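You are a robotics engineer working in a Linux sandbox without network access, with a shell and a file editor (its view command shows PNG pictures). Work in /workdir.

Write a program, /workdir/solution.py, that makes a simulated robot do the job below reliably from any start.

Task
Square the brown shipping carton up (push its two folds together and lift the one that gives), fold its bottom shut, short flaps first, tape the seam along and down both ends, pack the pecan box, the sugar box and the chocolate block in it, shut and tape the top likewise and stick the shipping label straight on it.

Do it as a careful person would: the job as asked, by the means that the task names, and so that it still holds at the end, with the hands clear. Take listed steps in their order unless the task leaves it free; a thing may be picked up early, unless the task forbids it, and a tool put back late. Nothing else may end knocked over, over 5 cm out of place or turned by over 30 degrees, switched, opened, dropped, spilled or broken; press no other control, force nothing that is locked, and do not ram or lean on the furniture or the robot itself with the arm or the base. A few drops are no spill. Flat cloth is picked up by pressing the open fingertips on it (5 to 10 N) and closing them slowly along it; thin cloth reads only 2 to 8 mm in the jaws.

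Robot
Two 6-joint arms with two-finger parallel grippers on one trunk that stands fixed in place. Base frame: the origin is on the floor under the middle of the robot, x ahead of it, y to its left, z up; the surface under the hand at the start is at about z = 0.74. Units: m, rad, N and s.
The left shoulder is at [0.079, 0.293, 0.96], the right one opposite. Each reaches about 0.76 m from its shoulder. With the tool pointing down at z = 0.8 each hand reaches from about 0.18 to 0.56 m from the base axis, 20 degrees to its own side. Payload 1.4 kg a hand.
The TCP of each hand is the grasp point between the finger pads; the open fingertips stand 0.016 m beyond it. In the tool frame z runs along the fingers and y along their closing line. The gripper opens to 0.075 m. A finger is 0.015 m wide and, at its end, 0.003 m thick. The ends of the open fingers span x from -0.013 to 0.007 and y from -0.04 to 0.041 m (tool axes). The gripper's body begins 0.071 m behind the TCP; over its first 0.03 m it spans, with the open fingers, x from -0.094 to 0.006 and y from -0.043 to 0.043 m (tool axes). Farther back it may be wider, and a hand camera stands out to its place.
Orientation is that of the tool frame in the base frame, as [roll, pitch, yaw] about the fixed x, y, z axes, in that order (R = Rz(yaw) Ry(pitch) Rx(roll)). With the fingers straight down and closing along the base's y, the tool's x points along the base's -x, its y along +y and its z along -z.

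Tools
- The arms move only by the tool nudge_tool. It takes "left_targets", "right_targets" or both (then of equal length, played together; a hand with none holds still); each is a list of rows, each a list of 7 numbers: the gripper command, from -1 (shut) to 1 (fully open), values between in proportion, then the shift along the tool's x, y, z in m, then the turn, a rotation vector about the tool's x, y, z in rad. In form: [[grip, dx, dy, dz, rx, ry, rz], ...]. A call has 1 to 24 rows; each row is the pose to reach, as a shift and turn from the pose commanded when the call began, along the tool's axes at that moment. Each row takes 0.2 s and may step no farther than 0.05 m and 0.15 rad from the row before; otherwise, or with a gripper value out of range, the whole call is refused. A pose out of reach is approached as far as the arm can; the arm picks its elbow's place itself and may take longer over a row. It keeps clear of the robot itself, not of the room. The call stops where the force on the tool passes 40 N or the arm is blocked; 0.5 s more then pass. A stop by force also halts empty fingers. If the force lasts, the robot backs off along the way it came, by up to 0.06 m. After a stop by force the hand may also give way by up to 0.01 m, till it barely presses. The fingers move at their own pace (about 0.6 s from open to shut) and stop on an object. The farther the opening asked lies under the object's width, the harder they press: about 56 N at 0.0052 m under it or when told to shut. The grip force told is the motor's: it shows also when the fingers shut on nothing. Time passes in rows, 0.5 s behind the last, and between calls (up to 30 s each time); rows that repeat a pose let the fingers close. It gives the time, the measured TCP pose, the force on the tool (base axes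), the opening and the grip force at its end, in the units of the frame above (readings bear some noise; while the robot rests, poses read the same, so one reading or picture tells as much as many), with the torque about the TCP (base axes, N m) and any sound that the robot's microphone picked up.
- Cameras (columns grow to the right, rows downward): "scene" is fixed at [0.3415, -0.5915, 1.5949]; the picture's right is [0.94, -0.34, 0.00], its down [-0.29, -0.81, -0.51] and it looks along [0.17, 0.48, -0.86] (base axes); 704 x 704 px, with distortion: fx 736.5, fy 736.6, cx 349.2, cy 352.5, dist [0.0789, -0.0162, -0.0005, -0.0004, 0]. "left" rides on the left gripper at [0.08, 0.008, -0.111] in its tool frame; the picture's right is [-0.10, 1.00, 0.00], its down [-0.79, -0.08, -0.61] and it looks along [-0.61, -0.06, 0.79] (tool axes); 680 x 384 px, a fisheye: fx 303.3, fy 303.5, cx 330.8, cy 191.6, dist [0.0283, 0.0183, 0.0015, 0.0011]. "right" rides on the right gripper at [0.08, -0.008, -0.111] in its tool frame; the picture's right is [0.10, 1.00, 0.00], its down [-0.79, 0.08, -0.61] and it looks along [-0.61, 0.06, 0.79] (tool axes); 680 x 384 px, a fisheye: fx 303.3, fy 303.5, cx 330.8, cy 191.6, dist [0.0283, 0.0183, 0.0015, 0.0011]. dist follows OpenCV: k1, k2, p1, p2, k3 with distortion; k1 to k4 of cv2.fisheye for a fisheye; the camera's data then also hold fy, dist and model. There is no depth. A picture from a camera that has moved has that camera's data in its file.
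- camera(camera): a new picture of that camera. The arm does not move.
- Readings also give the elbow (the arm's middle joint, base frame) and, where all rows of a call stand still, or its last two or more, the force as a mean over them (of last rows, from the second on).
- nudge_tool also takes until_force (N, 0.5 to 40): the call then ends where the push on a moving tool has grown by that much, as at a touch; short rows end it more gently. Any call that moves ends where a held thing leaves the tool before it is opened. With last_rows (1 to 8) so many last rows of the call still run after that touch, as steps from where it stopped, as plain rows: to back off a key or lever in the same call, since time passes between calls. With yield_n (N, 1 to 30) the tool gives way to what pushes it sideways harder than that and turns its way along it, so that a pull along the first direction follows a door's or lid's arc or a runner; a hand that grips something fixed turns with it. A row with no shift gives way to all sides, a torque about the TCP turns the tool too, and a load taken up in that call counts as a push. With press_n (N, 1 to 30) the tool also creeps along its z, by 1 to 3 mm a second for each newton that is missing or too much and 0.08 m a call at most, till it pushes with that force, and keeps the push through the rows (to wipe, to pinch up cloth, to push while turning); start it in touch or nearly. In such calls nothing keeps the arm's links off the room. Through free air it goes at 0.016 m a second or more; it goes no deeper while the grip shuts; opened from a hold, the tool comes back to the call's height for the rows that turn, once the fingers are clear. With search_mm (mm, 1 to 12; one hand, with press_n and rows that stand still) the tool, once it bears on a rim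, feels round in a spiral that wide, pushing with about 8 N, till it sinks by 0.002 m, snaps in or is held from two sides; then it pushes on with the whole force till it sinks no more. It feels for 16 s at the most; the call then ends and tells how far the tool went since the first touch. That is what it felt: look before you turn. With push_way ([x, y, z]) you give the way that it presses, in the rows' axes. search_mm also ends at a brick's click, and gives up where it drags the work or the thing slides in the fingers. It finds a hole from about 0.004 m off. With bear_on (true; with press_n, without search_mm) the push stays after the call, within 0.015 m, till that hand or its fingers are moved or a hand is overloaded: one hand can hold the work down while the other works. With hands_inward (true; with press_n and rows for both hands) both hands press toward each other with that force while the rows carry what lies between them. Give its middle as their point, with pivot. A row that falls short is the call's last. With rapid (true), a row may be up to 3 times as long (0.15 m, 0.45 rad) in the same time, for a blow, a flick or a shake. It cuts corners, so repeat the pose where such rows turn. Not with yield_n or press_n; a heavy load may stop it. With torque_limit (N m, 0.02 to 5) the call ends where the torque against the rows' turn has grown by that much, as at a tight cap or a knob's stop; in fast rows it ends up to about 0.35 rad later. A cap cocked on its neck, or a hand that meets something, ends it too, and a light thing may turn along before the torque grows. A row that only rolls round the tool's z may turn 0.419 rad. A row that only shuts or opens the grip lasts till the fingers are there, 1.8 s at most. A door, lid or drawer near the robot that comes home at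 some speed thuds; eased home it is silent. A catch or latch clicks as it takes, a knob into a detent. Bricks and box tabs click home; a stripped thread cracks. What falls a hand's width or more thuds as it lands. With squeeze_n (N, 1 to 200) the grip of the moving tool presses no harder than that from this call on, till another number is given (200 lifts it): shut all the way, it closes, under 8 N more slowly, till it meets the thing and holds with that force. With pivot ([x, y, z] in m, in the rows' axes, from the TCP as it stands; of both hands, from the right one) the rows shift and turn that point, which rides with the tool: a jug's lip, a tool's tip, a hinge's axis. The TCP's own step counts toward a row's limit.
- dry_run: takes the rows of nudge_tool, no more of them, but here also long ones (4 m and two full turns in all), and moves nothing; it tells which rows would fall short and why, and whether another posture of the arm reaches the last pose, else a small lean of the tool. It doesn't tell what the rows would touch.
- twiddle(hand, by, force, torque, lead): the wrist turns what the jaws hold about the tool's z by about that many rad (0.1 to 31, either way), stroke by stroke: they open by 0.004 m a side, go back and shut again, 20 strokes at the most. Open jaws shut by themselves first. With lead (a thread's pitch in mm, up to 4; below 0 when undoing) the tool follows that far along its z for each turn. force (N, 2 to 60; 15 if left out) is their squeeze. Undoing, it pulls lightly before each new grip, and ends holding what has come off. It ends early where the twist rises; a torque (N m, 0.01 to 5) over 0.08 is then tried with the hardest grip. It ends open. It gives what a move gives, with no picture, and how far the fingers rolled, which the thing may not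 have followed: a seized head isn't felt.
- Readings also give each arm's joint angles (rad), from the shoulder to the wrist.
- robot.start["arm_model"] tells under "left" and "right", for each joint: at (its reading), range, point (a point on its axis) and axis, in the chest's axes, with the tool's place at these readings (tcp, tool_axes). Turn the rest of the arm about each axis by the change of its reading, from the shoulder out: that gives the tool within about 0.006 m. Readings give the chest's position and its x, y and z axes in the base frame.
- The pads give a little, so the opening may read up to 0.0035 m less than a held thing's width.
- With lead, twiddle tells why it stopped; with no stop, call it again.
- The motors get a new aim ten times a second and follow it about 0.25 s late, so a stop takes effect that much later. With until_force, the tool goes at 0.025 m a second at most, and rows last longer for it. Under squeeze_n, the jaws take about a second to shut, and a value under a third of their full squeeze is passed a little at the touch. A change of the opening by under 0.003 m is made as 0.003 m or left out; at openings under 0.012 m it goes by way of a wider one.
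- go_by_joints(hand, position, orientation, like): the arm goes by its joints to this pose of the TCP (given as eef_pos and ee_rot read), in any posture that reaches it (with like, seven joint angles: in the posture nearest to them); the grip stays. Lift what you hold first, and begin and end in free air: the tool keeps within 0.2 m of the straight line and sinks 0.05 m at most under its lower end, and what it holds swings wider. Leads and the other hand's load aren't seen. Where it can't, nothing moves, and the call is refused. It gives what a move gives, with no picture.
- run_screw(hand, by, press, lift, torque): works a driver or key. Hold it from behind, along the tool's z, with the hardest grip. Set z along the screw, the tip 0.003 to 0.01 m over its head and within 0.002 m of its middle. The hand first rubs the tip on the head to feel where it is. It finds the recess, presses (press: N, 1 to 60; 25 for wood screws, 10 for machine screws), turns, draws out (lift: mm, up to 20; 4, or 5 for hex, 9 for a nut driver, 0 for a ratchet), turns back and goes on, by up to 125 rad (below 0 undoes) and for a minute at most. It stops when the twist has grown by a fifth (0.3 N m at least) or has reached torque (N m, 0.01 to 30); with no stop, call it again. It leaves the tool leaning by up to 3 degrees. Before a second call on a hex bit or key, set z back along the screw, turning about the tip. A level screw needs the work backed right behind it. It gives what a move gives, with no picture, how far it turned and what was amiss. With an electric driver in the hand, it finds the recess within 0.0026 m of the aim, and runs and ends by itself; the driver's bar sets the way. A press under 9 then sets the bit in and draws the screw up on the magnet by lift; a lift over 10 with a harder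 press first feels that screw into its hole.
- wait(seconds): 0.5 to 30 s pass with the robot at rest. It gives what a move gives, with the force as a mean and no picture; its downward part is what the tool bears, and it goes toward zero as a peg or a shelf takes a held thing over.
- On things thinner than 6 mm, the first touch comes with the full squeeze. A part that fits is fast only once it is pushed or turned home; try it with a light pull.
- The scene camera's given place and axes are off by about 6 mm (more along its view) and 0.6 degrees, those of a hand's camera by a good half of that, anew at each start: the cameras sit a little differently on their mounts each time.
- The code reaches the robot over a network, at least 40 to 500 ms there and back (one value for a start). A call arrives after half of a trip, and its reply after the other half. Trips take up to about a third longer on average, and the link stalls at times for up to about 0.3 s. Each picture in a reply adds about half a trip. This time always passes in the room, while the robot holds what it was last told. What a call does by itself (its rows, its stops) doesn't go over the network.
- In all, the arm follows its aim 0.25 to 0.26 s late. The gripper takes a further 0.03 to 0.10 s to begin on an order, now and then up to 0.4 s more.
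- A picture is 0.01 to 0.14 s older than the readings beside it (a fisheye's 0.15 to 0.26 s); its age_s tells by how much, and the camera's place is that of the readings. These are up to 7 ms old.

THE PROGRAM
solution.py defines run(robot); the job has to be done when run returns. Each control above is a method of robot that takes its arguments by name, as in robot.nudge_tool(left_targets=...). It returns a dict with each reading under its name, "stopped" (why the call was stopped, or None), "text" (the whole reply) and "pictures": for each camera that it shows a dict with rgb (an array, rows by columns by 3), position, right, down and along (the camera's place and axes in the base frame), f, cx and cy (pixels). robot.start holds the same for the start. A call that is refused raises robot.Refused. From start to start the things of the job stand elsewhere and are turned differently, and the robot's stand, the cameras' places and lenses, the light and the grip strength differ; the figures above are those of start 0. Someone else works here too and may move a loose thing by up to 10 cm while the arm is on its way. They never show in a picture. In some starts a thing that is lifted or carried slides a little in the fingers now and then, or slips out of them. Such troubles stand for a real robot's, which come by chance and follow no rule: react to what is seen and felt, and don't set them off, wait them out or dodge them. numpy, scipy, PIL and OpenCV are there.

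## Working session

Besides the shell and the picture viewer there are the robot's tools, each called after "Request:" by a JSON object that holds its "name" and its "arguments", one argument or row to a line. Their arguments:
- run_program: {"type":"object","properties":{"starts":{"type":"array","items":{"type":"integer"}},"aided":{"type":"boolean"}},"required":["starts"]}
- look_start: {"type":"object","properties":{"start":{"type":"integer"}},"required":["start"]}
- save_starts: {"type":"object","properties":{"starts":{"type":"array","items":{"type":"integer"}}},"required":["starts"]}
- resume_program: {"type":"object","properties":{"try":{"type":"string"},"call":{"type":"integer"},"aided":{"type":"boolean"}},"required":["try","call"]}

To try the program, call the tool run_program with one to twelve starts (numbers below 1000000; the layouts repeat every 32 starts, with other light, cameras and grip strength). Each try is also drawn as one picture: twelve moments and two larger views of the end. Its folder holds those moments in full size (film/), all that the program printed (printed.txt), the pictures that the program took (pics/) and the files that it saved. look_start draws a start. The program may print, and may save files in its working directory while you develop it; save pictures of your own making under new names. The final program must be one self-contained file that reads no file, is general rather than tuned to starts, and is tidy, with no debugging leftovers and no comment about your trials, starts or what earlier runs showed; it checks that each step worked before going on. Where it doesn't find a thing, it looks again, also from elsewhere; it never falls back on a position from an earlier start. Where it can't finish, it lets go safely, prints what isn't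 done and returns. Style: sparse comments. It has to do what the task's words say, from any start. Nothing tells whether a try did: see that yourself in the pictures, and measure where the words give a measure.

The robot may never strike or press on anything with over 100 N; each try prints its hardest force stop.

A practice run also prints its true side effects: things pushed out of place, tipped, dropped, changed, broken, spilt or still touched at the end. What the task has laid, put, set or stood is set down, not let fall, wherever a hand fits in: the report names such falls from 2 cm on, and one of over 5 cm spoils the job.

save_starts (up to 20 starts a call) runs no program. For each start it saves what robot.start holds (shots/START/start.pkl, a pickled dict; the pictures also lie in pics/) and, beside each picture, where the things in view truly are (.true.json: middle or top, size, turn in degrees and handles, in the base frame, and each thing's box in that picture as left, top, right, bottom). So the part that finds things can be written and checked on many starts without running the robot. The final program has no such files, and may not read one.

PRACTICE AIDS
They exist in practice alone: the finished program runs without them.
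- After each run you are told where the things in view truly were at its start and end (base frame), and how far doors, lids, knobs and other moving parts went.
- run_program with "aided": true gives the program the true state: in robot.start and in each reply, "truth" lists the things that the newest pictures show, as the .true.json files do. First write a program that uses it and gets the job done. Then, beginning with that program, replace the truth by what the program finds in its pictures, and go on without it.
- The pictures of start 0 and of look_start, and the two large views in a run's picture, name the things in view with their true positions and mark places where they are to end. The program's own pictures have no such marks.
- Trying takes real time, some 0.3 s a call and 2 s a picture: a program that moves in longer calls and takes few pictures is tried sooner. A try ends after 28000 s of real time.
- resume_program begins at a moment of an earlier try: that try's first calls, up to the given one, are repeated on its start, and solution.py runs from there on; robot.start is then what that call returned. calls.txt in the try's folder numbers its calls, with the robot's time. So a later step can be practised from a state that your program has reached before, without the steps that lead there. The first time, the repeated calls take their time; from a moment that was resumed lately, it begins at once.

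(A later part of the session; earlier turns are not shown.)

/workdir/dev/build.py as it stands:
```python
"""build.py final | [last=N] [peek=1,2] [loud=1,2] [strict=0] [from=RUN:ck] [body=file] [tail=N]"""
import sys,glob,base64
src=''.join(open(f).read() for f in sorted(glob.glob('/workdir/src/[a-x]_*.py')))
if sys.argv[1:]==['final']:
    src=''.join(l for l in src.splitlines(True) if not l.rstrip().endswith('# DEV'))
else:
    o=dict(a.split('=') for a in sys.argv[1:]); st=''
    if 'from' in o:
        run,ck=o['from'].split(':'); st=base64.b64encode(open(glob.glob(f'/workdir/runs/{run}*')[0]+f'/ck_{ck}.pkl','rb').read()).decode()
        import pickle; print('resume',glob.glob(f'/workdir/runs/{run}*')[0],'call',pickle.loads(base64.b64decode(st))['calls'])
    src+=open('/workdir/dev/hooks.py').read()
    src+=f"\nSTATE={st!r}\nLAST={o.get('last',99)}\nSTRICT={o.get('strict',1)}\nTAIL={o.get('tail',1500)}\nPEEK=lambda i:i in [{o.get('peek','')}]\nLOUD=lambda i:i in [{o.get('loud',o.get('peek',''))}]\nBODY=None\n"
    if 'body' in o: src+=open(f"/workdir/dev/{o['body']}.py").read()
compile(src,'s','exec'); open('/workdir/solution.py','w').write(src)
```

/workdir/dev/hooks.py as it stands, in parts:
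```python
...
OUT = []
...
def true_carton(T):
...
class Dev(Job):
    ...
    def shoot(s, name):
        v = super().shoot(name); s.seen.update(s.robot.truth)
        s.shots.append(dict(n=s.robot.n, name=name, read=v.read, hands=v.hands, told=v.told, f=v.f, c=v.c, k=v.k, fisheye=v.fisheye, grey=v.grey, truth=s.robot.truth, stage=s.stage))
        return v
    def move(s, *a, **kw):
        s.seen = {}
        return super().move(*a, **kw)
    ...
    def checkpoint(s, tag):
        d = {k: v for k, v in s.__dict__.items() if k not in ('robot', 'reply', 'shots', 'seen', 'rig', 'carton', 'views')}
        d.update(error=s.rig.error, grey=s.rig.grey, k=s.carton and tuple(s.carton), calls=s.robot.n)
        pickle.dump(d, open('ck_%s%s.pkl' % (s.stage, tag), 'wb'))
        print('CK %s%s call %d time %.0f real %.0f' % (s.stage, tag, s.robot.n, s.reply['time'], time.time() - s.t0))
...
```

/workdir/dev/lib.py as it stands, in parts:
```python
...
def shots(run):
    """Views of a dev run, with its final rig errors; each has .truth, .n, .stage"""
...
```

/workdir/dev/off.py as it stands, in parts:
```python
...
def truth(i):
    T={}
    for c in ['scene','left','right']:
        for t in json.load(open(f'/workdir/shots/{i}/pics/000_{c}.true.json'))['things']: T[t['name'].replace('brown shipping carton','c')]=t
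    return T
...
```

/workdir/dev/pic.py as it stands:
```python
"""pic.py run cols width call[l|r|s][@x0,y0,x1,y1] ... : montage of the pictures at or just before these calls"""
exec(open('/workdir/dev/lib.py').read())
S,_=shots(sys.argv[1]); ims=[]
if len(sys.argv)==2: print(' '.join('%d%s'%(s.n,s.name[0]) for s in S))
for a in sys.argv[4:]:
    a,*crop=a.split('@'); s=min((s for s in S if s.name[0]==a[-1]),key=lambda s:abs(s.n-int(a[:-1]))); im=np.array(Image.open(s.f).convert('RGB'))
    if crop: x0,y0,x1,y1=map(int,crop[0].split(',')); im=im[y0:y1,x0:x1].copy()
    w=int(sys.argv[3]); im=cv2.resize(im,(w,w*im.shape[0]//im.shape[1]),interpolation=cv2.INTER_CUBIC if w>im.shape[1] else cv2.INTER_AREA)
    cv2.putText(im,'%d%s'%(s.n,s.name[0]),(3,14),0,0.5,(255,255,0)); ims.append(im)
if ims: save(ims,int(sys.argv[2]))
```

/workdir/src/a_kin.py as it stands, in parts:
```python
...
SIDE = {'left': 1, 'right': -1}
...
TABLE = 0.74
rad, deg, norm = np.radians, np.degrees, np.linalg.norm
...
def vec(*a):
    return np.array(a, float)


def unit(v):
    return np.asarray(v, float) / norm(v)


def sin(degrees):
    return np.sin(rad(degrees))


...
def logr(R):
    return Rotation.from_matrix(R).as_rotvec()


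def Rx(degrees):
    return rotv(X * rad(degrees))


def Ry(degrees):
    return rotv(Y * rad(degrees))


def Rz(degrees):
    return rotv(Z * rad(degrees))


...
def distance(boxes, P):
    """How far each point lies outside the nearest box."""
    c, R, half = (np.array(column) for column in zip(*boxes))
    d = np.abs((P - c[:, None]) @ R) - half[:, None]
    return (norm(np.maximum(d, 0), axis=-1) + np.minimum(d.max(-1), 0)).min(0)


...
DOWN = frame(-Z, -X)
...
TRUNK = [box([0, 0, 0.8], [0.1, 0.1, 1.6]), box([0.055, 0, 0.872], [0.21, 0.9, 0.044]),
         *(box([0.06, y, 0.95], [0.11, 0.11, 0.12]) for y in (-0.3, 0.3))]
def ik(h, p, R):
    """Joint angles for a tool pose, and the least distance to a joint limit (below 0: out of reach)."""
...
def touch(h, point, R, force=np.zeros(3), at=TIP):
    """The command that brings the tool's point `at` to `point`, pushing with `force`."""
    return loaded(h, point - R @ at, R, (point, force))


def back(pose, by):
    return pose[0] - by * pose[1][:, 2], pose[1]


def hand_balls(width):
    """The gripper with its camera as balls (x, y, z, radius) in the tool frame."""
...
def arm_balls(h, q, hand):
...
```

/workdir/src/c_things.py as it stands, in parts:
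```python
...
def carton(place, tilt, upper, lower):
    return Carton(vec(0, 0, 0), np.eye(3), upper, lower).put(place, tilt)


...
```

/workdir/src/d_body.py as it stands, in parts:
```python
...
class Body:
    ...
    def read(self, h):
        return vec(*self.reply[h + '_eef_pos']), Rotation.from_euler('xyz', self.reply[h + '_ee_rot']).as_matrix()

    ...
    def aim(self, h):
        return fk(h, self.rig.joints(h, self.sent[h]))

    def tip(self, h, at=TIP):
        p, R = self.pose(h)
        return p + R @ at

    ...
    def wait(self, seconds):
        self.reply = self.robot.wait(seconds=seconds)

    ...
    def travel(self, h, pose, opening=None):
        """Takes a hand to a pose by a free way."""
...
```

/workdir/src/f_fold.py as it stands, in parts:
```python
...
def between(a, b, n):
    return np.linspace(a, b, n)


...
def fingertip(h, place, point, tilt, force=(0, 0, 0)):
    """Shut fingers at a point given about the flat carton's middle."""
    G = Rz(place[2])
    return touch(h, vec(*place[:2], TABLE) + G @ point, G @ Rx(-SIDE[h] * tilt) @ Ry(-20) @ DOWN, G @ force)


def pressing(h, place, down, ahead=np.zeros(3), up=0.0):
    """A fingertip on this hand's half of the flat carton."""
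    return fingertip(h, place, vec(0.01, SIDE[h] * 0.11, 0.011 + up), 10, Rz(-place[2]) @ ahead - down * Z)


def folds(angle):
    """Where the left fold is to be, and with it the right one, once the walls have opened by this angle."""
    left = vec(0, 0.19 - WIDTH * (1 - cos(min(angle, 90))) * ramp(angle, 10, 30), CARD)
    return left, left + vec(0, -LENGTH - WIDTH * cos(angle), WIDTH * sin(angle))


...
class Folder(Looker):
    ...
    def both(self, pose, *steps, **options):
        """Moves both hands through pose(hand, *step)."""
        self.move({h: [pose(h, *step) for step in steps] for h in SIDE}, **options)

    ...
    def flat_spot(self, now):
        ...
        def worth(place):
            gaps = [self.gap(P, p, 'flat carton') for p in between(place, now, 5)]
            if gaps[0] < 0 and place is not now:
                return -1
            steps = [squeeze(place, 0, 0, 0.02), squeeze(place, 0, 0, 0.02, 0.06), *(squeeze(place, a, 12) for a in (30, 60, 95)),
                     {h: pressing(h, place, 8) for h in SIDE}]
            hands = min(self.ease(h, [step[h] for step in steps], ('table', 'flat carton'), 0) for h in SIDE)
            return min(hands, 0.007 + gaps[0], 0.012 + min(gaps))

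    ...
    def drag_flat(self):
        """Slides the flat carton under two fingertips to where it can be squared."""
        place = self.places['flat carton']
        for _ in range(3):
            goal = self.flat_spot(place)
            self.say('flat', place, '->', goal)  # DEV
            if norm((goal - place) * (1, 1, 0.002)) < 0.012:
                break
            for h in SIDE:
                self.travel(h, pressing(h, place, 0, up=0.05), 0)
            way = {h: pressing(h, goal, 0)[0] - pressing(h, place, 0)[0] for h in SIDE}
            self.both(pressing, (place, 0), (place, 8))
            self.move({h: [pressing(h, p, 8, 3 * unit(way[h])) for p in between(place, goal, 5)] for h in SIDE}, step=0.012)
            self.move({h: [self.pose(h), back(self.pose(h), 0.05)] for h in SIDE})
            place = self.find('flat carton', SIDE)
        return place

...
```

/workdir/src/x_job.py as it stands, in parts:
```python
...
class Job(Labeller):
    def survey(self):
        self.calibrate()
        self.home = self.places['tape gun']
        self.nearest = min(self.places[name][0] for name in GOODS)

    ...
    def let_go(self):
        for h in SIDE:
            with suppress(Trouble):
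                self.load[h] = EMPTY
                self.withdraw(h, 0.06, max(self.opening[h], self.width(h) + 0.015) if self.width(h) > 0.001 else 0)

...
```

```bash
cd /workdir; for s in 4 6; do echo "== $s"; grep 'sighted\|taped\|label\|in hand\|down \|FAIL\|CK' runs/082_start$s/printed.txt | cut -c1-170 | head -60; done; ls runs/082_start4 runs/082_start4/film
```

```text
== 4
CK 0 call 0 time 0 real 0
#39 saw label (512 265 0) e(-6 5 0) 0.88 4.0
CK 1 call 39 time 50 real 130
CK 2 call 92 time 154 real 296
CK 3 call 106 time 176 real 335
CK 4 call 130 time 233 real 423
CK 4swivelled call 144 time 251 real 453
#152 down c(454 1 876) y67 th87 bb-3 bt4 fb90 ft-3 lb102 rb91 
#157 down c(454 2 876) y67 th87 bb90 bt5 fb90 ft-4 lb96 rb91 
CK 4held call 164 time 301 real 529
#194 in hand [0.001 0.    0.002 0.252] 0.923 0.26
#200 sighted [0.003 0.001 0.01 ] [0.001] 0.918 0.533
#248 taped [10 11 12 12 12 11 12 14 14 18 19 10 10 11 11 11 11 12 15 14 19 18]
CK 5 call 248 time 420 real 771
CK 6 call 274 time 474 real 876
#296 down [-0.003 -0.    -0.   ]
#297 down c(408 -42 797) y8 th87 bb90 fb90 lb90 rb90 pec(452 -25 776) y98 t16 sug(307 -320 762) y-97 t0 cho(273 247 753) y129 t0
CK 7 call 306 time 518 real 962
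#321 down [-0.003 -0.003  0.001]
#322 down c(410 -42 797) y8 th87 bb90 fb90 lb90 rb90 pec(454 -25 770) y94 t0 sug(375 3 770) y-81 t1 cho(273 247 753) y129 t0
CK 8 call 331 time 546 real 1011
#353 down [0.    0.001 0.003]
#354 down c(405 -40 797) y9 th87 bb90 fb90 lb90 rb90 pec(450 -23 770) y95 t0 sug(371 3 769) y-81 t0 cho(391 -91 761) y101 t1
CK 9 call 363 time 593 real 1086
CK 10 call 388 time 649 real 1171
CK 10swivelled call 402 time 666 real 1199
#410 down c(452 -7 797) y65 th87 bb90 ft90 lt90 rt97 
#415 down c(452 -7 797) y65 th87 bb90 bt90 ft90 lt90 rt91 
CK 10held call 422 time 714 real 1288
#437 in hand [ 0.001  0.001  0.003 -0.634] 0.846 0.26
#443 sighted [ 0.003 -0.002  0.009] [0.] 0.865 0.5
#491 taped [12 13 13 13 13 13 12 14 14 20 20 12 12 13 13 13 13 13 15 14 21 21]
CK 11 call 491 time 817 real 1513
#494 saw label (510 270 0) e(-8 10 0) 0.82 0.3
#496 saw label (511 265 0) e(-7 5 0) 0.85 0.3
#500 saw label (506 264 0) e(-12 4 0) 0.78 0.6
#510 label (-2 -4) 0.2 0.81 0.5 true (-1 -5 11) y0.3 t2 [0.855, 0.873]
CK 11laid call 510 time 843 real 1570
#531 label (-2 -4) 0.2 1.00 0.5 true (0 -2 2) y-0.5 t0 [0.855, 0.855]
CK 12 call 531 time 917 real 1701
== 6
CK 0 call 0 time 0 real 0
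#39 saw label (680 307 -2) e(-6 -6 0) 0.86 3.5
CK 1 call 39 time 52 real 113
CK 2 call 82 time 140 real 238
CK 3 call 96 time 167 real 277
CK 4 call 120 time 225 real 355
CK 4swivelled call 134 time 243 real 383
#142 down c(452 5 876) y67 th87 bt3 fb90 lb102 rb90 
#147 down c(453 7 876) y67 th87 bb90 bt4 fb90 ft-3 lb94 rb91 
CK 4held call 154 time 293 real 454
#184 in hand [ 0.002 -0.001  0.003 -2.335] 0.757 0.28
#190 sighted [0.006 0.003 0.009] [0.003] 0.906 0.233
#238 taped [17 18 19 19 19 20 14 12 11 20 18 18 18 20 20 20 20 14 11 11 18 18]
CK 5 call 238 time 416 real 686
CK 6 call 264 time 471 real 782
#279 down [-0.002  0.     0.001]
#280 down c(411 -23 797) y9 th87 bb90 fb90 lb90 rb90 pec(454 -7 776) y98 t15 sug(408 -249 762) y-83 t0 cho(398 311 753) y-149 t0
CK 7 call 289 time 505 real 845
#304 down [0.012 0.006 0.04 ]
#305 down c(395 -6 797) y1 th87 bb90 fb90 lb90 rb90 pec(441 4 769) y90 t0 sug(391 33 811) y-81 t5 cho(398 311 753) y-149 t0
CK 8 call 314 time 536 real 899
#343 down [ 0.    -0.001  0.001]
#344 down c(406 -36 797) y9 th87 bb90 fb90 lb90 rb90 pec(451 -19 770) y97 t0 sug(378 -2 773) y-76 t90 cho(390 -95 760) y100 t1
CK 9 call 353 time 583 real 976
CK 10 call 378 time 640 real 1055
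CK 10swivelled call 392 time 657 real 1080
#400 down c(450 -2 797) y65 th87 ft90 lt90 rt90 
#405 down c(450 -2 797) y65 th87 bt90 ft90 lt90 rt90 
CK 10held call 412 time 706 real 1154
#440 in hand [-0.    -0.001  0.002 -1.18 ] 0.91 0.268
#446 sighted [0.003 0.    0.008] [0.001] 0.944 0.233
#494 taped [18 19 20 20 21 15 15 12 12 19 18 18 19 20 21 20 14 14 12 10 18 18]
CK 11 call 494 time 830 real 1394
#497 saw label (681 309 -2) e(-5 -4 0) 0.96 0.7
#499 saw label (681 307 -2) e(-5 -6 0) 0.81 0.3
#503 saw label (677 306 -2) e(-9 -7 0) 0.90 0.7
#513 label (-5 -1) -0.3 0.66 0.4 true (-5 -3 11) y-0.7 t1 [0.855, 0.874]
#516 label (-5 -1) -0.5 0.64 0.4 true (-5 -2 11) y-0.7 t0 [0.855, 0.873]
#519 label (-5 -1) -1.1 0.69 0.4 true (-5 -3 12) y-0.2 t2 [0.855, 0.875]
#522 label (-5 -1) -0.4 0.66 0.4 true (-5 -2 11) y-0.7 t0 [0.855, 0.873]
#525 label (-5 -1) -0.5 0.67 0.4 true (-5 -2 11) y-0.7 t0 [0.855, 0.873]
CK 11laid call 526 time 870 real 1485
#547 label (-4 -1) -0.2 1.00 0.4 true (-4 0 2) y-0.7 t0 [0.855, 0.855]
CK 12 call 547 time 945 real 1603
runs/082_start4:
calls.txt
ck_0.pkl
ck_1.pkl
ck_10.pkl
ck_10held.pkl
ck_10swivelled.pkl
ck_11.pkl
ck_11laid.pkl
ck_12.pkl
ck_2.pkl
ck_3.pkl
ck_4.pkl
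ck_4held.pkl
ck_4swivelled.pkl
ck_5.pkl
ck_6.pkl
ck_7.pkl
ck_8.pkl
ck_9.pkl
film
film.png
pics
printed.txt
shots.pkl
solution.py

runs/082_start4/film:
00_0s.png
01_82s.png
02_199s.png
03_321s.png
04_444s.png
05_520s.png
06_649s.png
07_747s.png
08_787s.png
09_828s.png
10_920s.png
11_960s.png
```

```bash
cd /workdir; awk '/CK 4held/{f=1} /CK 6 /{f=0} f' runs/082_start5/printed.txt | grep -v 'stroke\|^ *$\|^  File\|^    ' | cut -c1-160 | head -30; python3 - <<'E'
exec(open('/workdir/dev/lib.py').read())
S,_=shots('082_start5')
last=None
for s in S:
    t=s.truth.get('red tape gun')
    if t:
        k=(tuple(np.round(t['centre'],2)),round(t['yaw']),round(t['tilt']))
        if k!=last: print(s.n,s.name,s.stage,[float(x) for x in k[0]],k[1:])
        last=k
E
grep -n 'left the tool\|stopped' runs/082_start5/calls.txt | head; sed -n '225,245p' runs/082_start5/calls.txt | cut -c1-200
```

```text
CK 4held call 154 time 290 real 452
#157 saw tape gu (486 -374 0) e(-4 -7 -1) 0.71 1.4
#160 saw tape gu (488 -368 1) e(-2 -1 0) 0.78 1.0
#165 gripped tape gun 0.0218 c(453 0 876) y66 th87 bb53 fb53 lb89 rb89 pec(442 373 762) y73 t0 sug(343 -251 762) y-82 t0 cho(310 326 753) y-73 t0
#165     l(332 201 1063) F[0 1 0] r(422 -386 757) F[ 0  0 -1]
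#173 saw tape gu (512 -394 74) e(-7 -4 0) 0.89 1.3
#175 saw tape gu (519 -387 74) e(0 3 0) 0.94 1.2
#180 gripped tape gun 0.0218 c(453 -1 876) y66 th87 bb53 fb53 lb89 rb89 pec(442 373 762) y73 t0 sug(343 -251 762) y-82 t0 cho(310 326 753) y-73 t0
#180     l(332 202 1062) F[0 1 0] r(521 -442 758) F[ 0  0 -1]
#184 in hand [-0.     0.001  0.002 -1.229] 0.913 0.276
#188 spanned c(452 -1 876) y66 th87 bb89 fb90 lb90 rb90 
#188     l(422 15 932) F[  1  -1 -15] r(607 -58 1152) F[1 1 4]
#190 sighted [ 0.006 -0.002  0.008] [0.002] 0.962 0.167
#195 roller true (-2 -126 -37) b83 s0 est (-2 -119 -46) c(452 -1 876) y66 th87 bb89 fb90 lb90 rb90
#213 roller true (11 102 15) b39 s0 est (0 98 6) c(451 -3 876) y66 th87 bb90 fb90 lb90 rb90
#221 roller true (14 126 -43) b38 s2 est (-1 106 -48) c(460 -5 876) y68 th87 bb90 fb90 lb90 rb90
#236 saw k (451 2 69) sk-1 [90 90 88 93] 0.92 3.0 | c(456 2 876) y69 th87 bb90 fb90 lb90 rb90
#236 taped [14 14 15 16 17 13 15 20 21 20 19 13 14 15 16 17 13 15 20 20 19 20]
CK 5 call 236 time 411 real 673
#241 rolled l(491 83 895) F[  5 -12  13] r(465 -84 903) F[0 5 0]
#247 saw k (463 4 75) sk0 [1 0 1 1] 0.81 2.9 | c(469 4 854) y75 th87 tilt2 bb90 fb90 lb90
#253 lugged l(332 206 1037) F[-1 -1  2] r(433 -148 897) F[ 1  1 -2]
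#261 saw k (401 -40 9) sk3 [3 0 2 1] 0.89 2.7 | c(407 -37 797) y9 th87 bb90 fb90 lb90 rb90
3 scene 0 [0.49, -0.37, 0.77] (1, 0)
165 right 4 [0.49, -0.37, 0.77] (0, 0)
172 scene 4 [0.52, -0.39, 0.77] (74, 0)
184 right 4 [0.62, -0.07, 1.11] (-9, 92)
190 left 4 [0.62, -0.07, 1.11] (-20, 90)
195 scene 4 [0.6, -0.07, 1.04] (-27, 90)
213 scene 4 [0.29, 0.08, 1.08] (-25, 90)
221 scene 4 [0.28, 0.09, 1.02] (-24, 90)
293 right 7 [0.7, -0.42, 0.77] (92, 176)
225 388.1 s nudge_tool
226 390.4 s nudge_tool
227 394.3 s nudge_tool
228 398.8 s nudge_tool
229 400.6 s nudge_tool
230 401.9 s nudge_tool
231 404.1 s nudge_tool
232 406.1 s nudge_tool
233 411.2 s nudge_tool
234 411.3 s camera
235 411.5 s camera
236 411.7 s camera
237 416.5 s nudge_tool
238 417.3 s nudge_tool
239 420.4 s nudge_tool
240 423.2 s nudge_tool
241 428.7 s nudge_tool
242 431.5 s nudge_tool
243 435.9 s nudge_tool
244 439.9 s nudge_tool
245 440.0 s camera
```

View /workdir/runs/082_start4/film/11_960s.png

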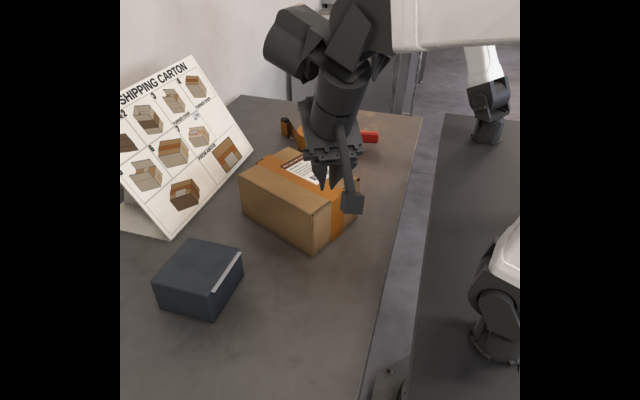

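```bash
cd /workdir; grep '^#2[12][0-9] ' runs/082_start5/printed.txt | cut -c1-160 | tail -14; ls runs/082_start5/film; sed -n '216,232p' runs/082_start5/calls.txt | tr '\n' ';'; python3 dev/pic.py 082_start5 3 480 221s 234s 236r 293r 414r 412s
```

```text
#213 roller true (11 102 15) b39 s0 est (0 98 6) c(451 -3 876) y66 th87 bb90 fb90 lb90 rb90
#214 stroke [ 0.11   0.014 40.     0.7   -1.   ] e (5 2 -8) F [-0.5  0.4  0.3] 
#215 stroke [ 0.136  0.014 40.     0.7   -0.3  ] e (4 -1 -3) F [-0.9  0.8  0.7] 
#216 stroke [ 0.134 -0.012 40.     0.5   -0.7  ] e (3 -1 -2) F [ 0.1 -0.1 -0.6] 
#217 stroke [ 0.126 -0.012 40.    -2.    -0.6  ] e (-4 -11 1) F [-0.6 -0.8  0. ] 
#218 stroke [ 0.126 -0.012 40.    -6.    -0.6  ] e (-7 -20 3) F [-0.1 -4.4 -0.7] rip
#219 stroke [ 0.126 -0.03  40.    -6.    -0.6  ] e (-3 -20 7) F [ 0.4 -4.9 -1.2] rip
#220 stroke [ 0.126 -0.05  40.    -6.    -0.6  ] e (-1 -20 2) F [ 0.2 -4.8 -1.2] 
#221 roller true (14 126 -43) b38 s2 est (-1 106 -48) c(460 -5 876) y68 th87 bb90 fb90 lb90 rb90
#222 stroke [ 0.122 -0.05  45.    -4.    -0.5  ] e (2 -14 -5) F [ 0.1 -3.3 -1. ] 
#223 stroke [ 0.122 -0.05  50.    -4.    -0.5  ] e (2 -14 -5) F [ 1.1 -3.7 -1.8] snap
#224 stroke [ 0.146 -0.05  50.     0.     0.   ] e (4 -7 -2) F [-0.2  0.3  0. ] 
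#225 stroke [ 0.166 -0.04  50.     0.     0.   ] e (3 -2 5) F [ 0.8 -0.5 -1.1] 
#226 stroke [ 0.166  0.05  50.     0.     0.   ] e (4 -3 0) F [-1.4  0.8  0.8] 
00_0s.png
01_79s.png
02_163s.png
03_284s.png
04_411s.png
05_500s.png
06_578s.png
07_655s.png
08_710s.png
09_725s.png
10_739s.png
11_750s.png
216 378.4 s nudge_tool;217 379.4 s nudge_tool;218 380.6 s nudge_tool;219 381.6 s nudge_tool;220 382.7 s nudge_tool;221 382.8 s camera;222 384.3 s nudge_tool;223 385.3 s nudge_tool;224 386.9 s nudge_tool;225 388.1 s nudge_tool;226 390.4 s nudge_tool;227 394.3 s nudge_tool;228 398.8 s nudge_tool;229 400.6 s nudge_tool;230 401.9 s nudge_tool;231 404.1 s nudge_tool;232 406.1 s nudge_tool;
```

View /tmp/a.png

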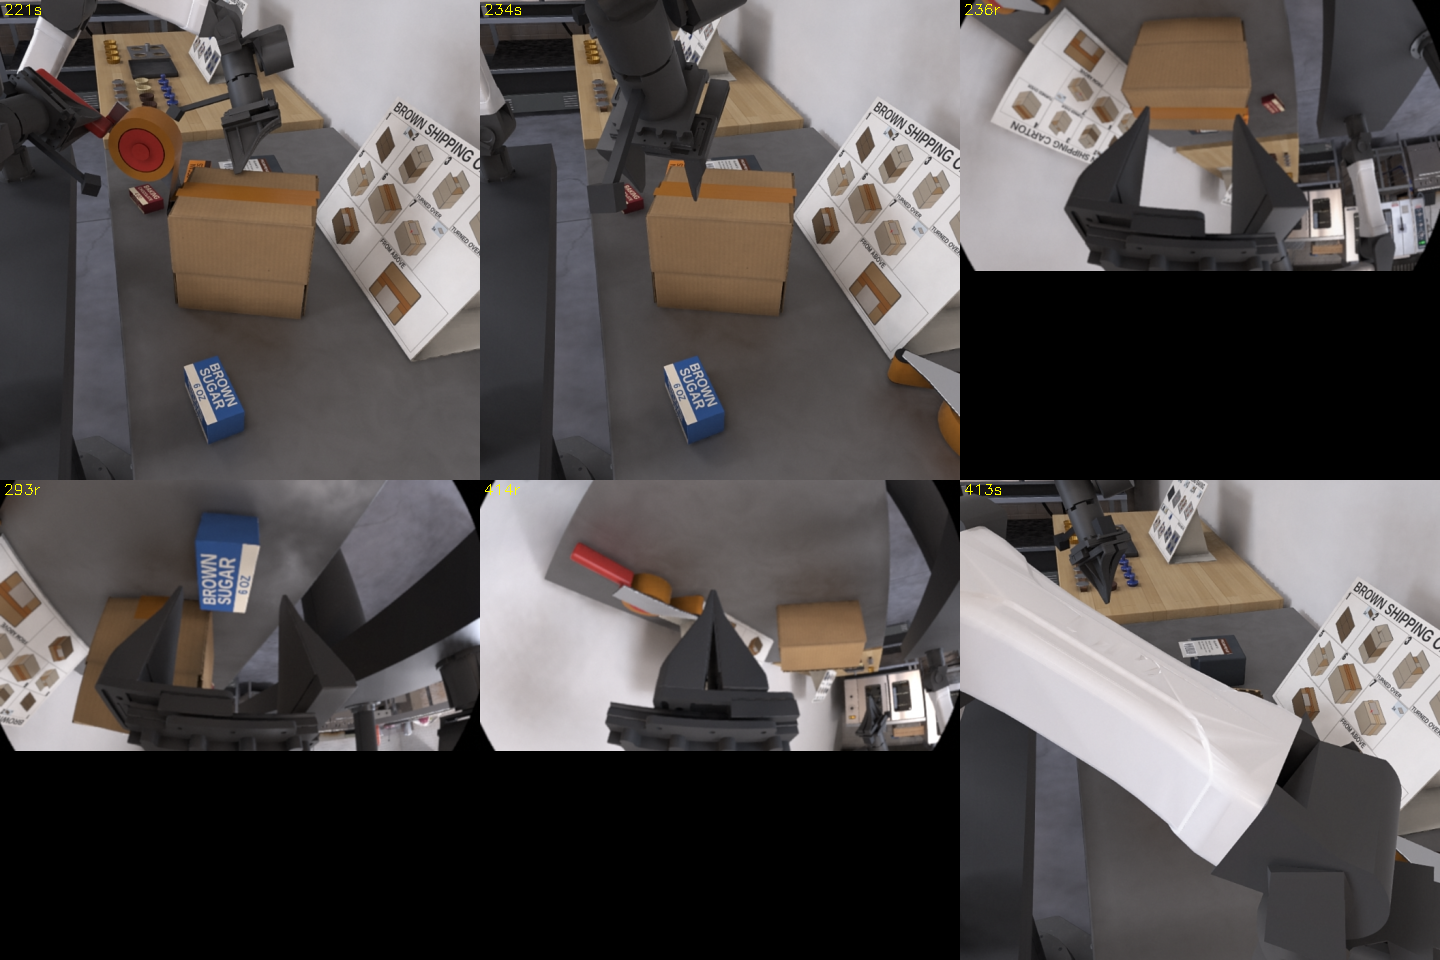

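```bash
cd /workdir; python3 - <<'E'
exec(open('/workdir/dev/lib.py').read())
place=vec(0.356,0.063,-34)
for x in (0.01,0.04,0.07):
  for pitch in (20,8):
    h='right'; G=Rz(place[2])
    pose=touch(h, vec(*place[:2], TABLE) + G @ vec(x,-0.11,0.011), G @ Rx(10) @ Ry(-pitch) @ DOWN, -8*Z)
    q,m=ik(h,*pose); B=arm_balls(h,q,hand_balls(0)); d=distance(TRUNK,B[:,:3])-B[:,3]; n=len(hand_balls(0))
    print(x,pitch,round(m,2),'hand %.3f'%d[:n].min(),'fore',d[n+5:n+13].round(3),'wrist',d[-4:].round(3))
E
cat dev/lib.py | head -30
```

```text
0.01 20 0.59 hand 0.009 fore [0.121 0.119 0.12  0.124 0.131 0.127 0.11  0.098] wrist [0.098 0.064 0.087 0.109]
0.01 8 0.71 hand 0.021 fore [0.138 0.131 0.125 0.127 0.136 0.139 0.127 0.122] wrist [0.122 0.096 0.12  0.146]
0.04 20 0.69 hand 0.029 fore [0.134 0.13  0.124 0.125 0.133 0.134 0.121 0.114] wrist [0.114 0.088 0.112 0.137]
0.04 8 0.79 hand 0.045 fore [0.143 0.132 0.128 0.131 0.142 0.149 0.142 0.14 ] wrist [0.14  0.12  0.146 0.174]
0.07 20 0.78 hand 0.051 fore [0.143 0.131 0.126 0.127 0.137 0.143 0.134 0.131] wrist [0.131 0.111 0.137 0.164]
0.07 8 0.87 hand 0.070 fore [0.143 0.134 0.133 0.138 0.15  0.161 0.158 0.16 ] wrist [0.16  0.144 0.172 0.201]
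import glob,pickle,json,time,sys
from PIL import Image
for f in sorted(glob.glob('/workdir/src/[a-x]_*.py')): exec(compile(open(f).read(),f,'exec'))
np.set_printoptions(precision=4, suppress=True, linewidth=200)
def rpy(r): return Rotation.from_euler('xyz', r).as_matrix()
def dataset(start,run='064'):
    data,st,T=pickle.load(open(f'/workdir/runs/{run}_start{start}/data.pkl','rb')); rig=Rig()
    return [View(c,p,{h:(vec(*r[h+'_eef_pos']),rpy(r[h+'_ee_rot'])) for h in SIDE},{h:hand_balls(r[h+'_width']) for h in SIDE},rig) for c,p,r in data],rig,T
def flat_true(T):
    w=T['c back wall']; yaw=heading(-vec(*w['axis'])); return vec(*(vec(*w['centre'])+Rz(yaw)@vec(0,0.08,0))[:2],yaw)
def draw(view,parts,cover=(),reach=6,gamma=0.8,im=None):
    im=np.clip(255*(view.rgb/255)**gamma,0,255).astype(np.uint8).copy() if im is None else im
    for colour,boxes in parts.items():
        keep,uv,n=outline(view,boxes,edge_marks(boxes,0.008),cover)
        if not len(keep): continue
        m=find_edges(view,colour,uv,n,reach)
        for p,x in zip(uv,m): cv2.circle(im,tuple((p*4).round().astype(int).tolist()),5,(0,255,0) if abs(x)<2 else (255,0,255),-1,shift=2)
    return im
def save(ims,cols=1,w=None,path='/tmp/a.png'):
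    if w: ims=[cv2.resize(i,(w,int(w*i.shape[0]/i.shape[1])),interpolation=cv2.INTER_AREA) for i in ims]
    rows=[ims[i:i+cols] for i in range(0,len(ims),cols)]; w=max(i.shape[1] for i in ims)
    W=np.zeros((sum(max(i.shape[0] for i in r) for r in rows),w*cols,3),np.uint8); y=0
    for r in rows:
        for k,i in enumerate(r): W[y:y+i.shape[0],k*w:k*w+i.shape[1]]=i if i.ndim==3 else i[...,None]
        y+=max(i.shape[0] for i in r)
    Image.fromarray(W).save(path)
def layout(s):
    T={}
    for c in ('scene','left','right'):
        for t in json.load(open(f'/workdir/shots/{s}/pics/000_{c}.true.json'))['things']: T[t['name'].replace('brown shipping carton','c')]=t
```

```bash
cd /workdir; python3 - <<'E'
import re
s=open('src/f_fold.py').read()
s=s.replace('''def pressing(h, place, down, ahead=np.zeros(3), up=0.0):
    """A fingertip on this hand's half of the flat carton."""
    return fingertip(h, place, vec(0.01, SIDE[h] * 0.11, 0.011 + up), 10, Rz(-place[2]) @ ahead - down * Z)
''','''def pressing(h, start, place, down, ahead=np.zeros(3), up=0.0):
    """A fingertip on this hand's half of the flat carton, at a spot that was well clear of the trunk at the start."""
    out = np.clip(0.32 - start[0] + SIDE[h] * 0.11 * sin(start[2]), 0.01, 0.08)
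    return fingertip(h, place, vec(out, SIDE[h] * 0.11, 0.011 + up), 10, Rz(-place[2]) @ ahead - down * Z)
''')
s=s.replace("{h: pressing(h, place, 8) for h in SIDE}]","{h: pressing(h, now, place, 8) for h in SIDE}]")
s=s.replace('''                self.travel(h, pressing(h, place, 0, up=0.05), 0)
            way = {h: pressing(h, goal, 0)[0] - pressing(h, place, 0)[0] for h in SIDE}
            self.both(pressing, (place, 0), (place, 8))
            self.move({h: [pressing(h, p, 8, 3 * unit(way[h])) for p in between(place, goal, 5)] for h in SIDE}, step=0.012)
            self.move({h: [self.pose(h), back(self.pose(h), 0.05)] for h in SIDE})
''','''                self.travel(h, pressing(h, place, place, 0, up=0.05), 0)
            way = {h: pressing(h, place, goal, 0)[0] - pressing(h, place, place, 0)[0] for h in SIDE}
            self.both(pressing, (place, place, 0), (place, place, 8))
            self.move({h: [pressing(h, place, p, 8, 3 * unit(way[h])) for p in between(place, goal, 5)] for h in SIDE}, step=0.012)
            self.move({h: [self.pose(h), back(self.pose(h), 0.05)] for h in SIDE})
''')
open('src/f_fold.py','w').write(s)
E
cat > dev/b4.py <<'E'
def ft(h, place, point, tilt, force, pitch=12):
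    G = Rz(place[2]); return touch(h, vec(*place[:2], TABLE) + G @ point, G @ Rx(-SIDE[h] * tilt) @ Ry(-pitch) @ DOWN, G @ force)
def sq(place, angle, force, off, up, tl, tr, down):
    (A, C) = folds(min(angle, 10))[0], folds(angle)[1]; C = C + A - folds(angle)[0]; d, rise = unit(A - C), np.interp(angle, [0, 11], [0, -0.008])
    return {'left': ft('left', place, A + vec(0, 0.008 + 0.5 * off, up - 0.0035), tl, vec(0, -max(0, force - 3), -down)),
            'right': ft('right', place, C + vec(0, -off, up + rise), tr, force * d)}
def BODY(job):
    if job.stage == 0: job.survey()
    job.stage = 1; job.checkpoint(''); place = job.drag_flat(); job.checkpoint('flat')
    hands = lambda h, a, f, tr=10, down=10, off=0, up=0: sq(place, a, f, off, up, 25, tr, down)[h]
    G = Rz(place[2]); loc = lambda h: G.T @ (job.tip(h) - vec(*place[:2], TABLE)) * 1e3
    def note(tag):
        job.shoot('scene'); k = true_carton(job.seen)
        o = ['%d/%d' % (norm(job.aim(h)[0] - job.pose(h)[0]) * 1e3, deg(norm(logr(job.aim(h)[1] @ job.pose(h)[1].T)))) for h in SIDE]
        OUT.append('%s th%.1f l%d,%d r%d,%d %s' % (tag, k[2] if k else -1, *loc('left')[1:], *loc('right')[1:], ' '.join(o)))
    try:
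        for h in SIDE: job.travel(h, hands(h, 0, 0, 10, 0, 0.014, 0.05), 0)
        job.both(hands, (0, 0, 10, 0, 0.014), (0, 0, 10, 10, 0.014))
        job.both(hands, (0, 5), step=0.008); note('c')
        job.both(hands, (11, 12)); job.both(hands, (11, 18)); note(18)
        job.wait(6); note('w')
        job.both(hands, (14, 21, 24)); note(21)
        job.wait(6); note('w')
        job.both(hands, (18, 24, 28)); note(24)
        job.wait(4); note('w')
        job.both(hands, (22, 26, 28)); note(26)
        job.both(hands, (30, 20, 20)); note('30')
        job.both(hands, (30, 10, 20), (11, 3), (0, 0, 10, 0, 0.014), (0, 0, 10, 0, 0.014, 0.05)); note('end')
    except Trouble as t: OUT.append(str(t)[:80]); job.let_go()
E
python3 dev/build.py body=b4 tail=700
```

```text
(no output)
```

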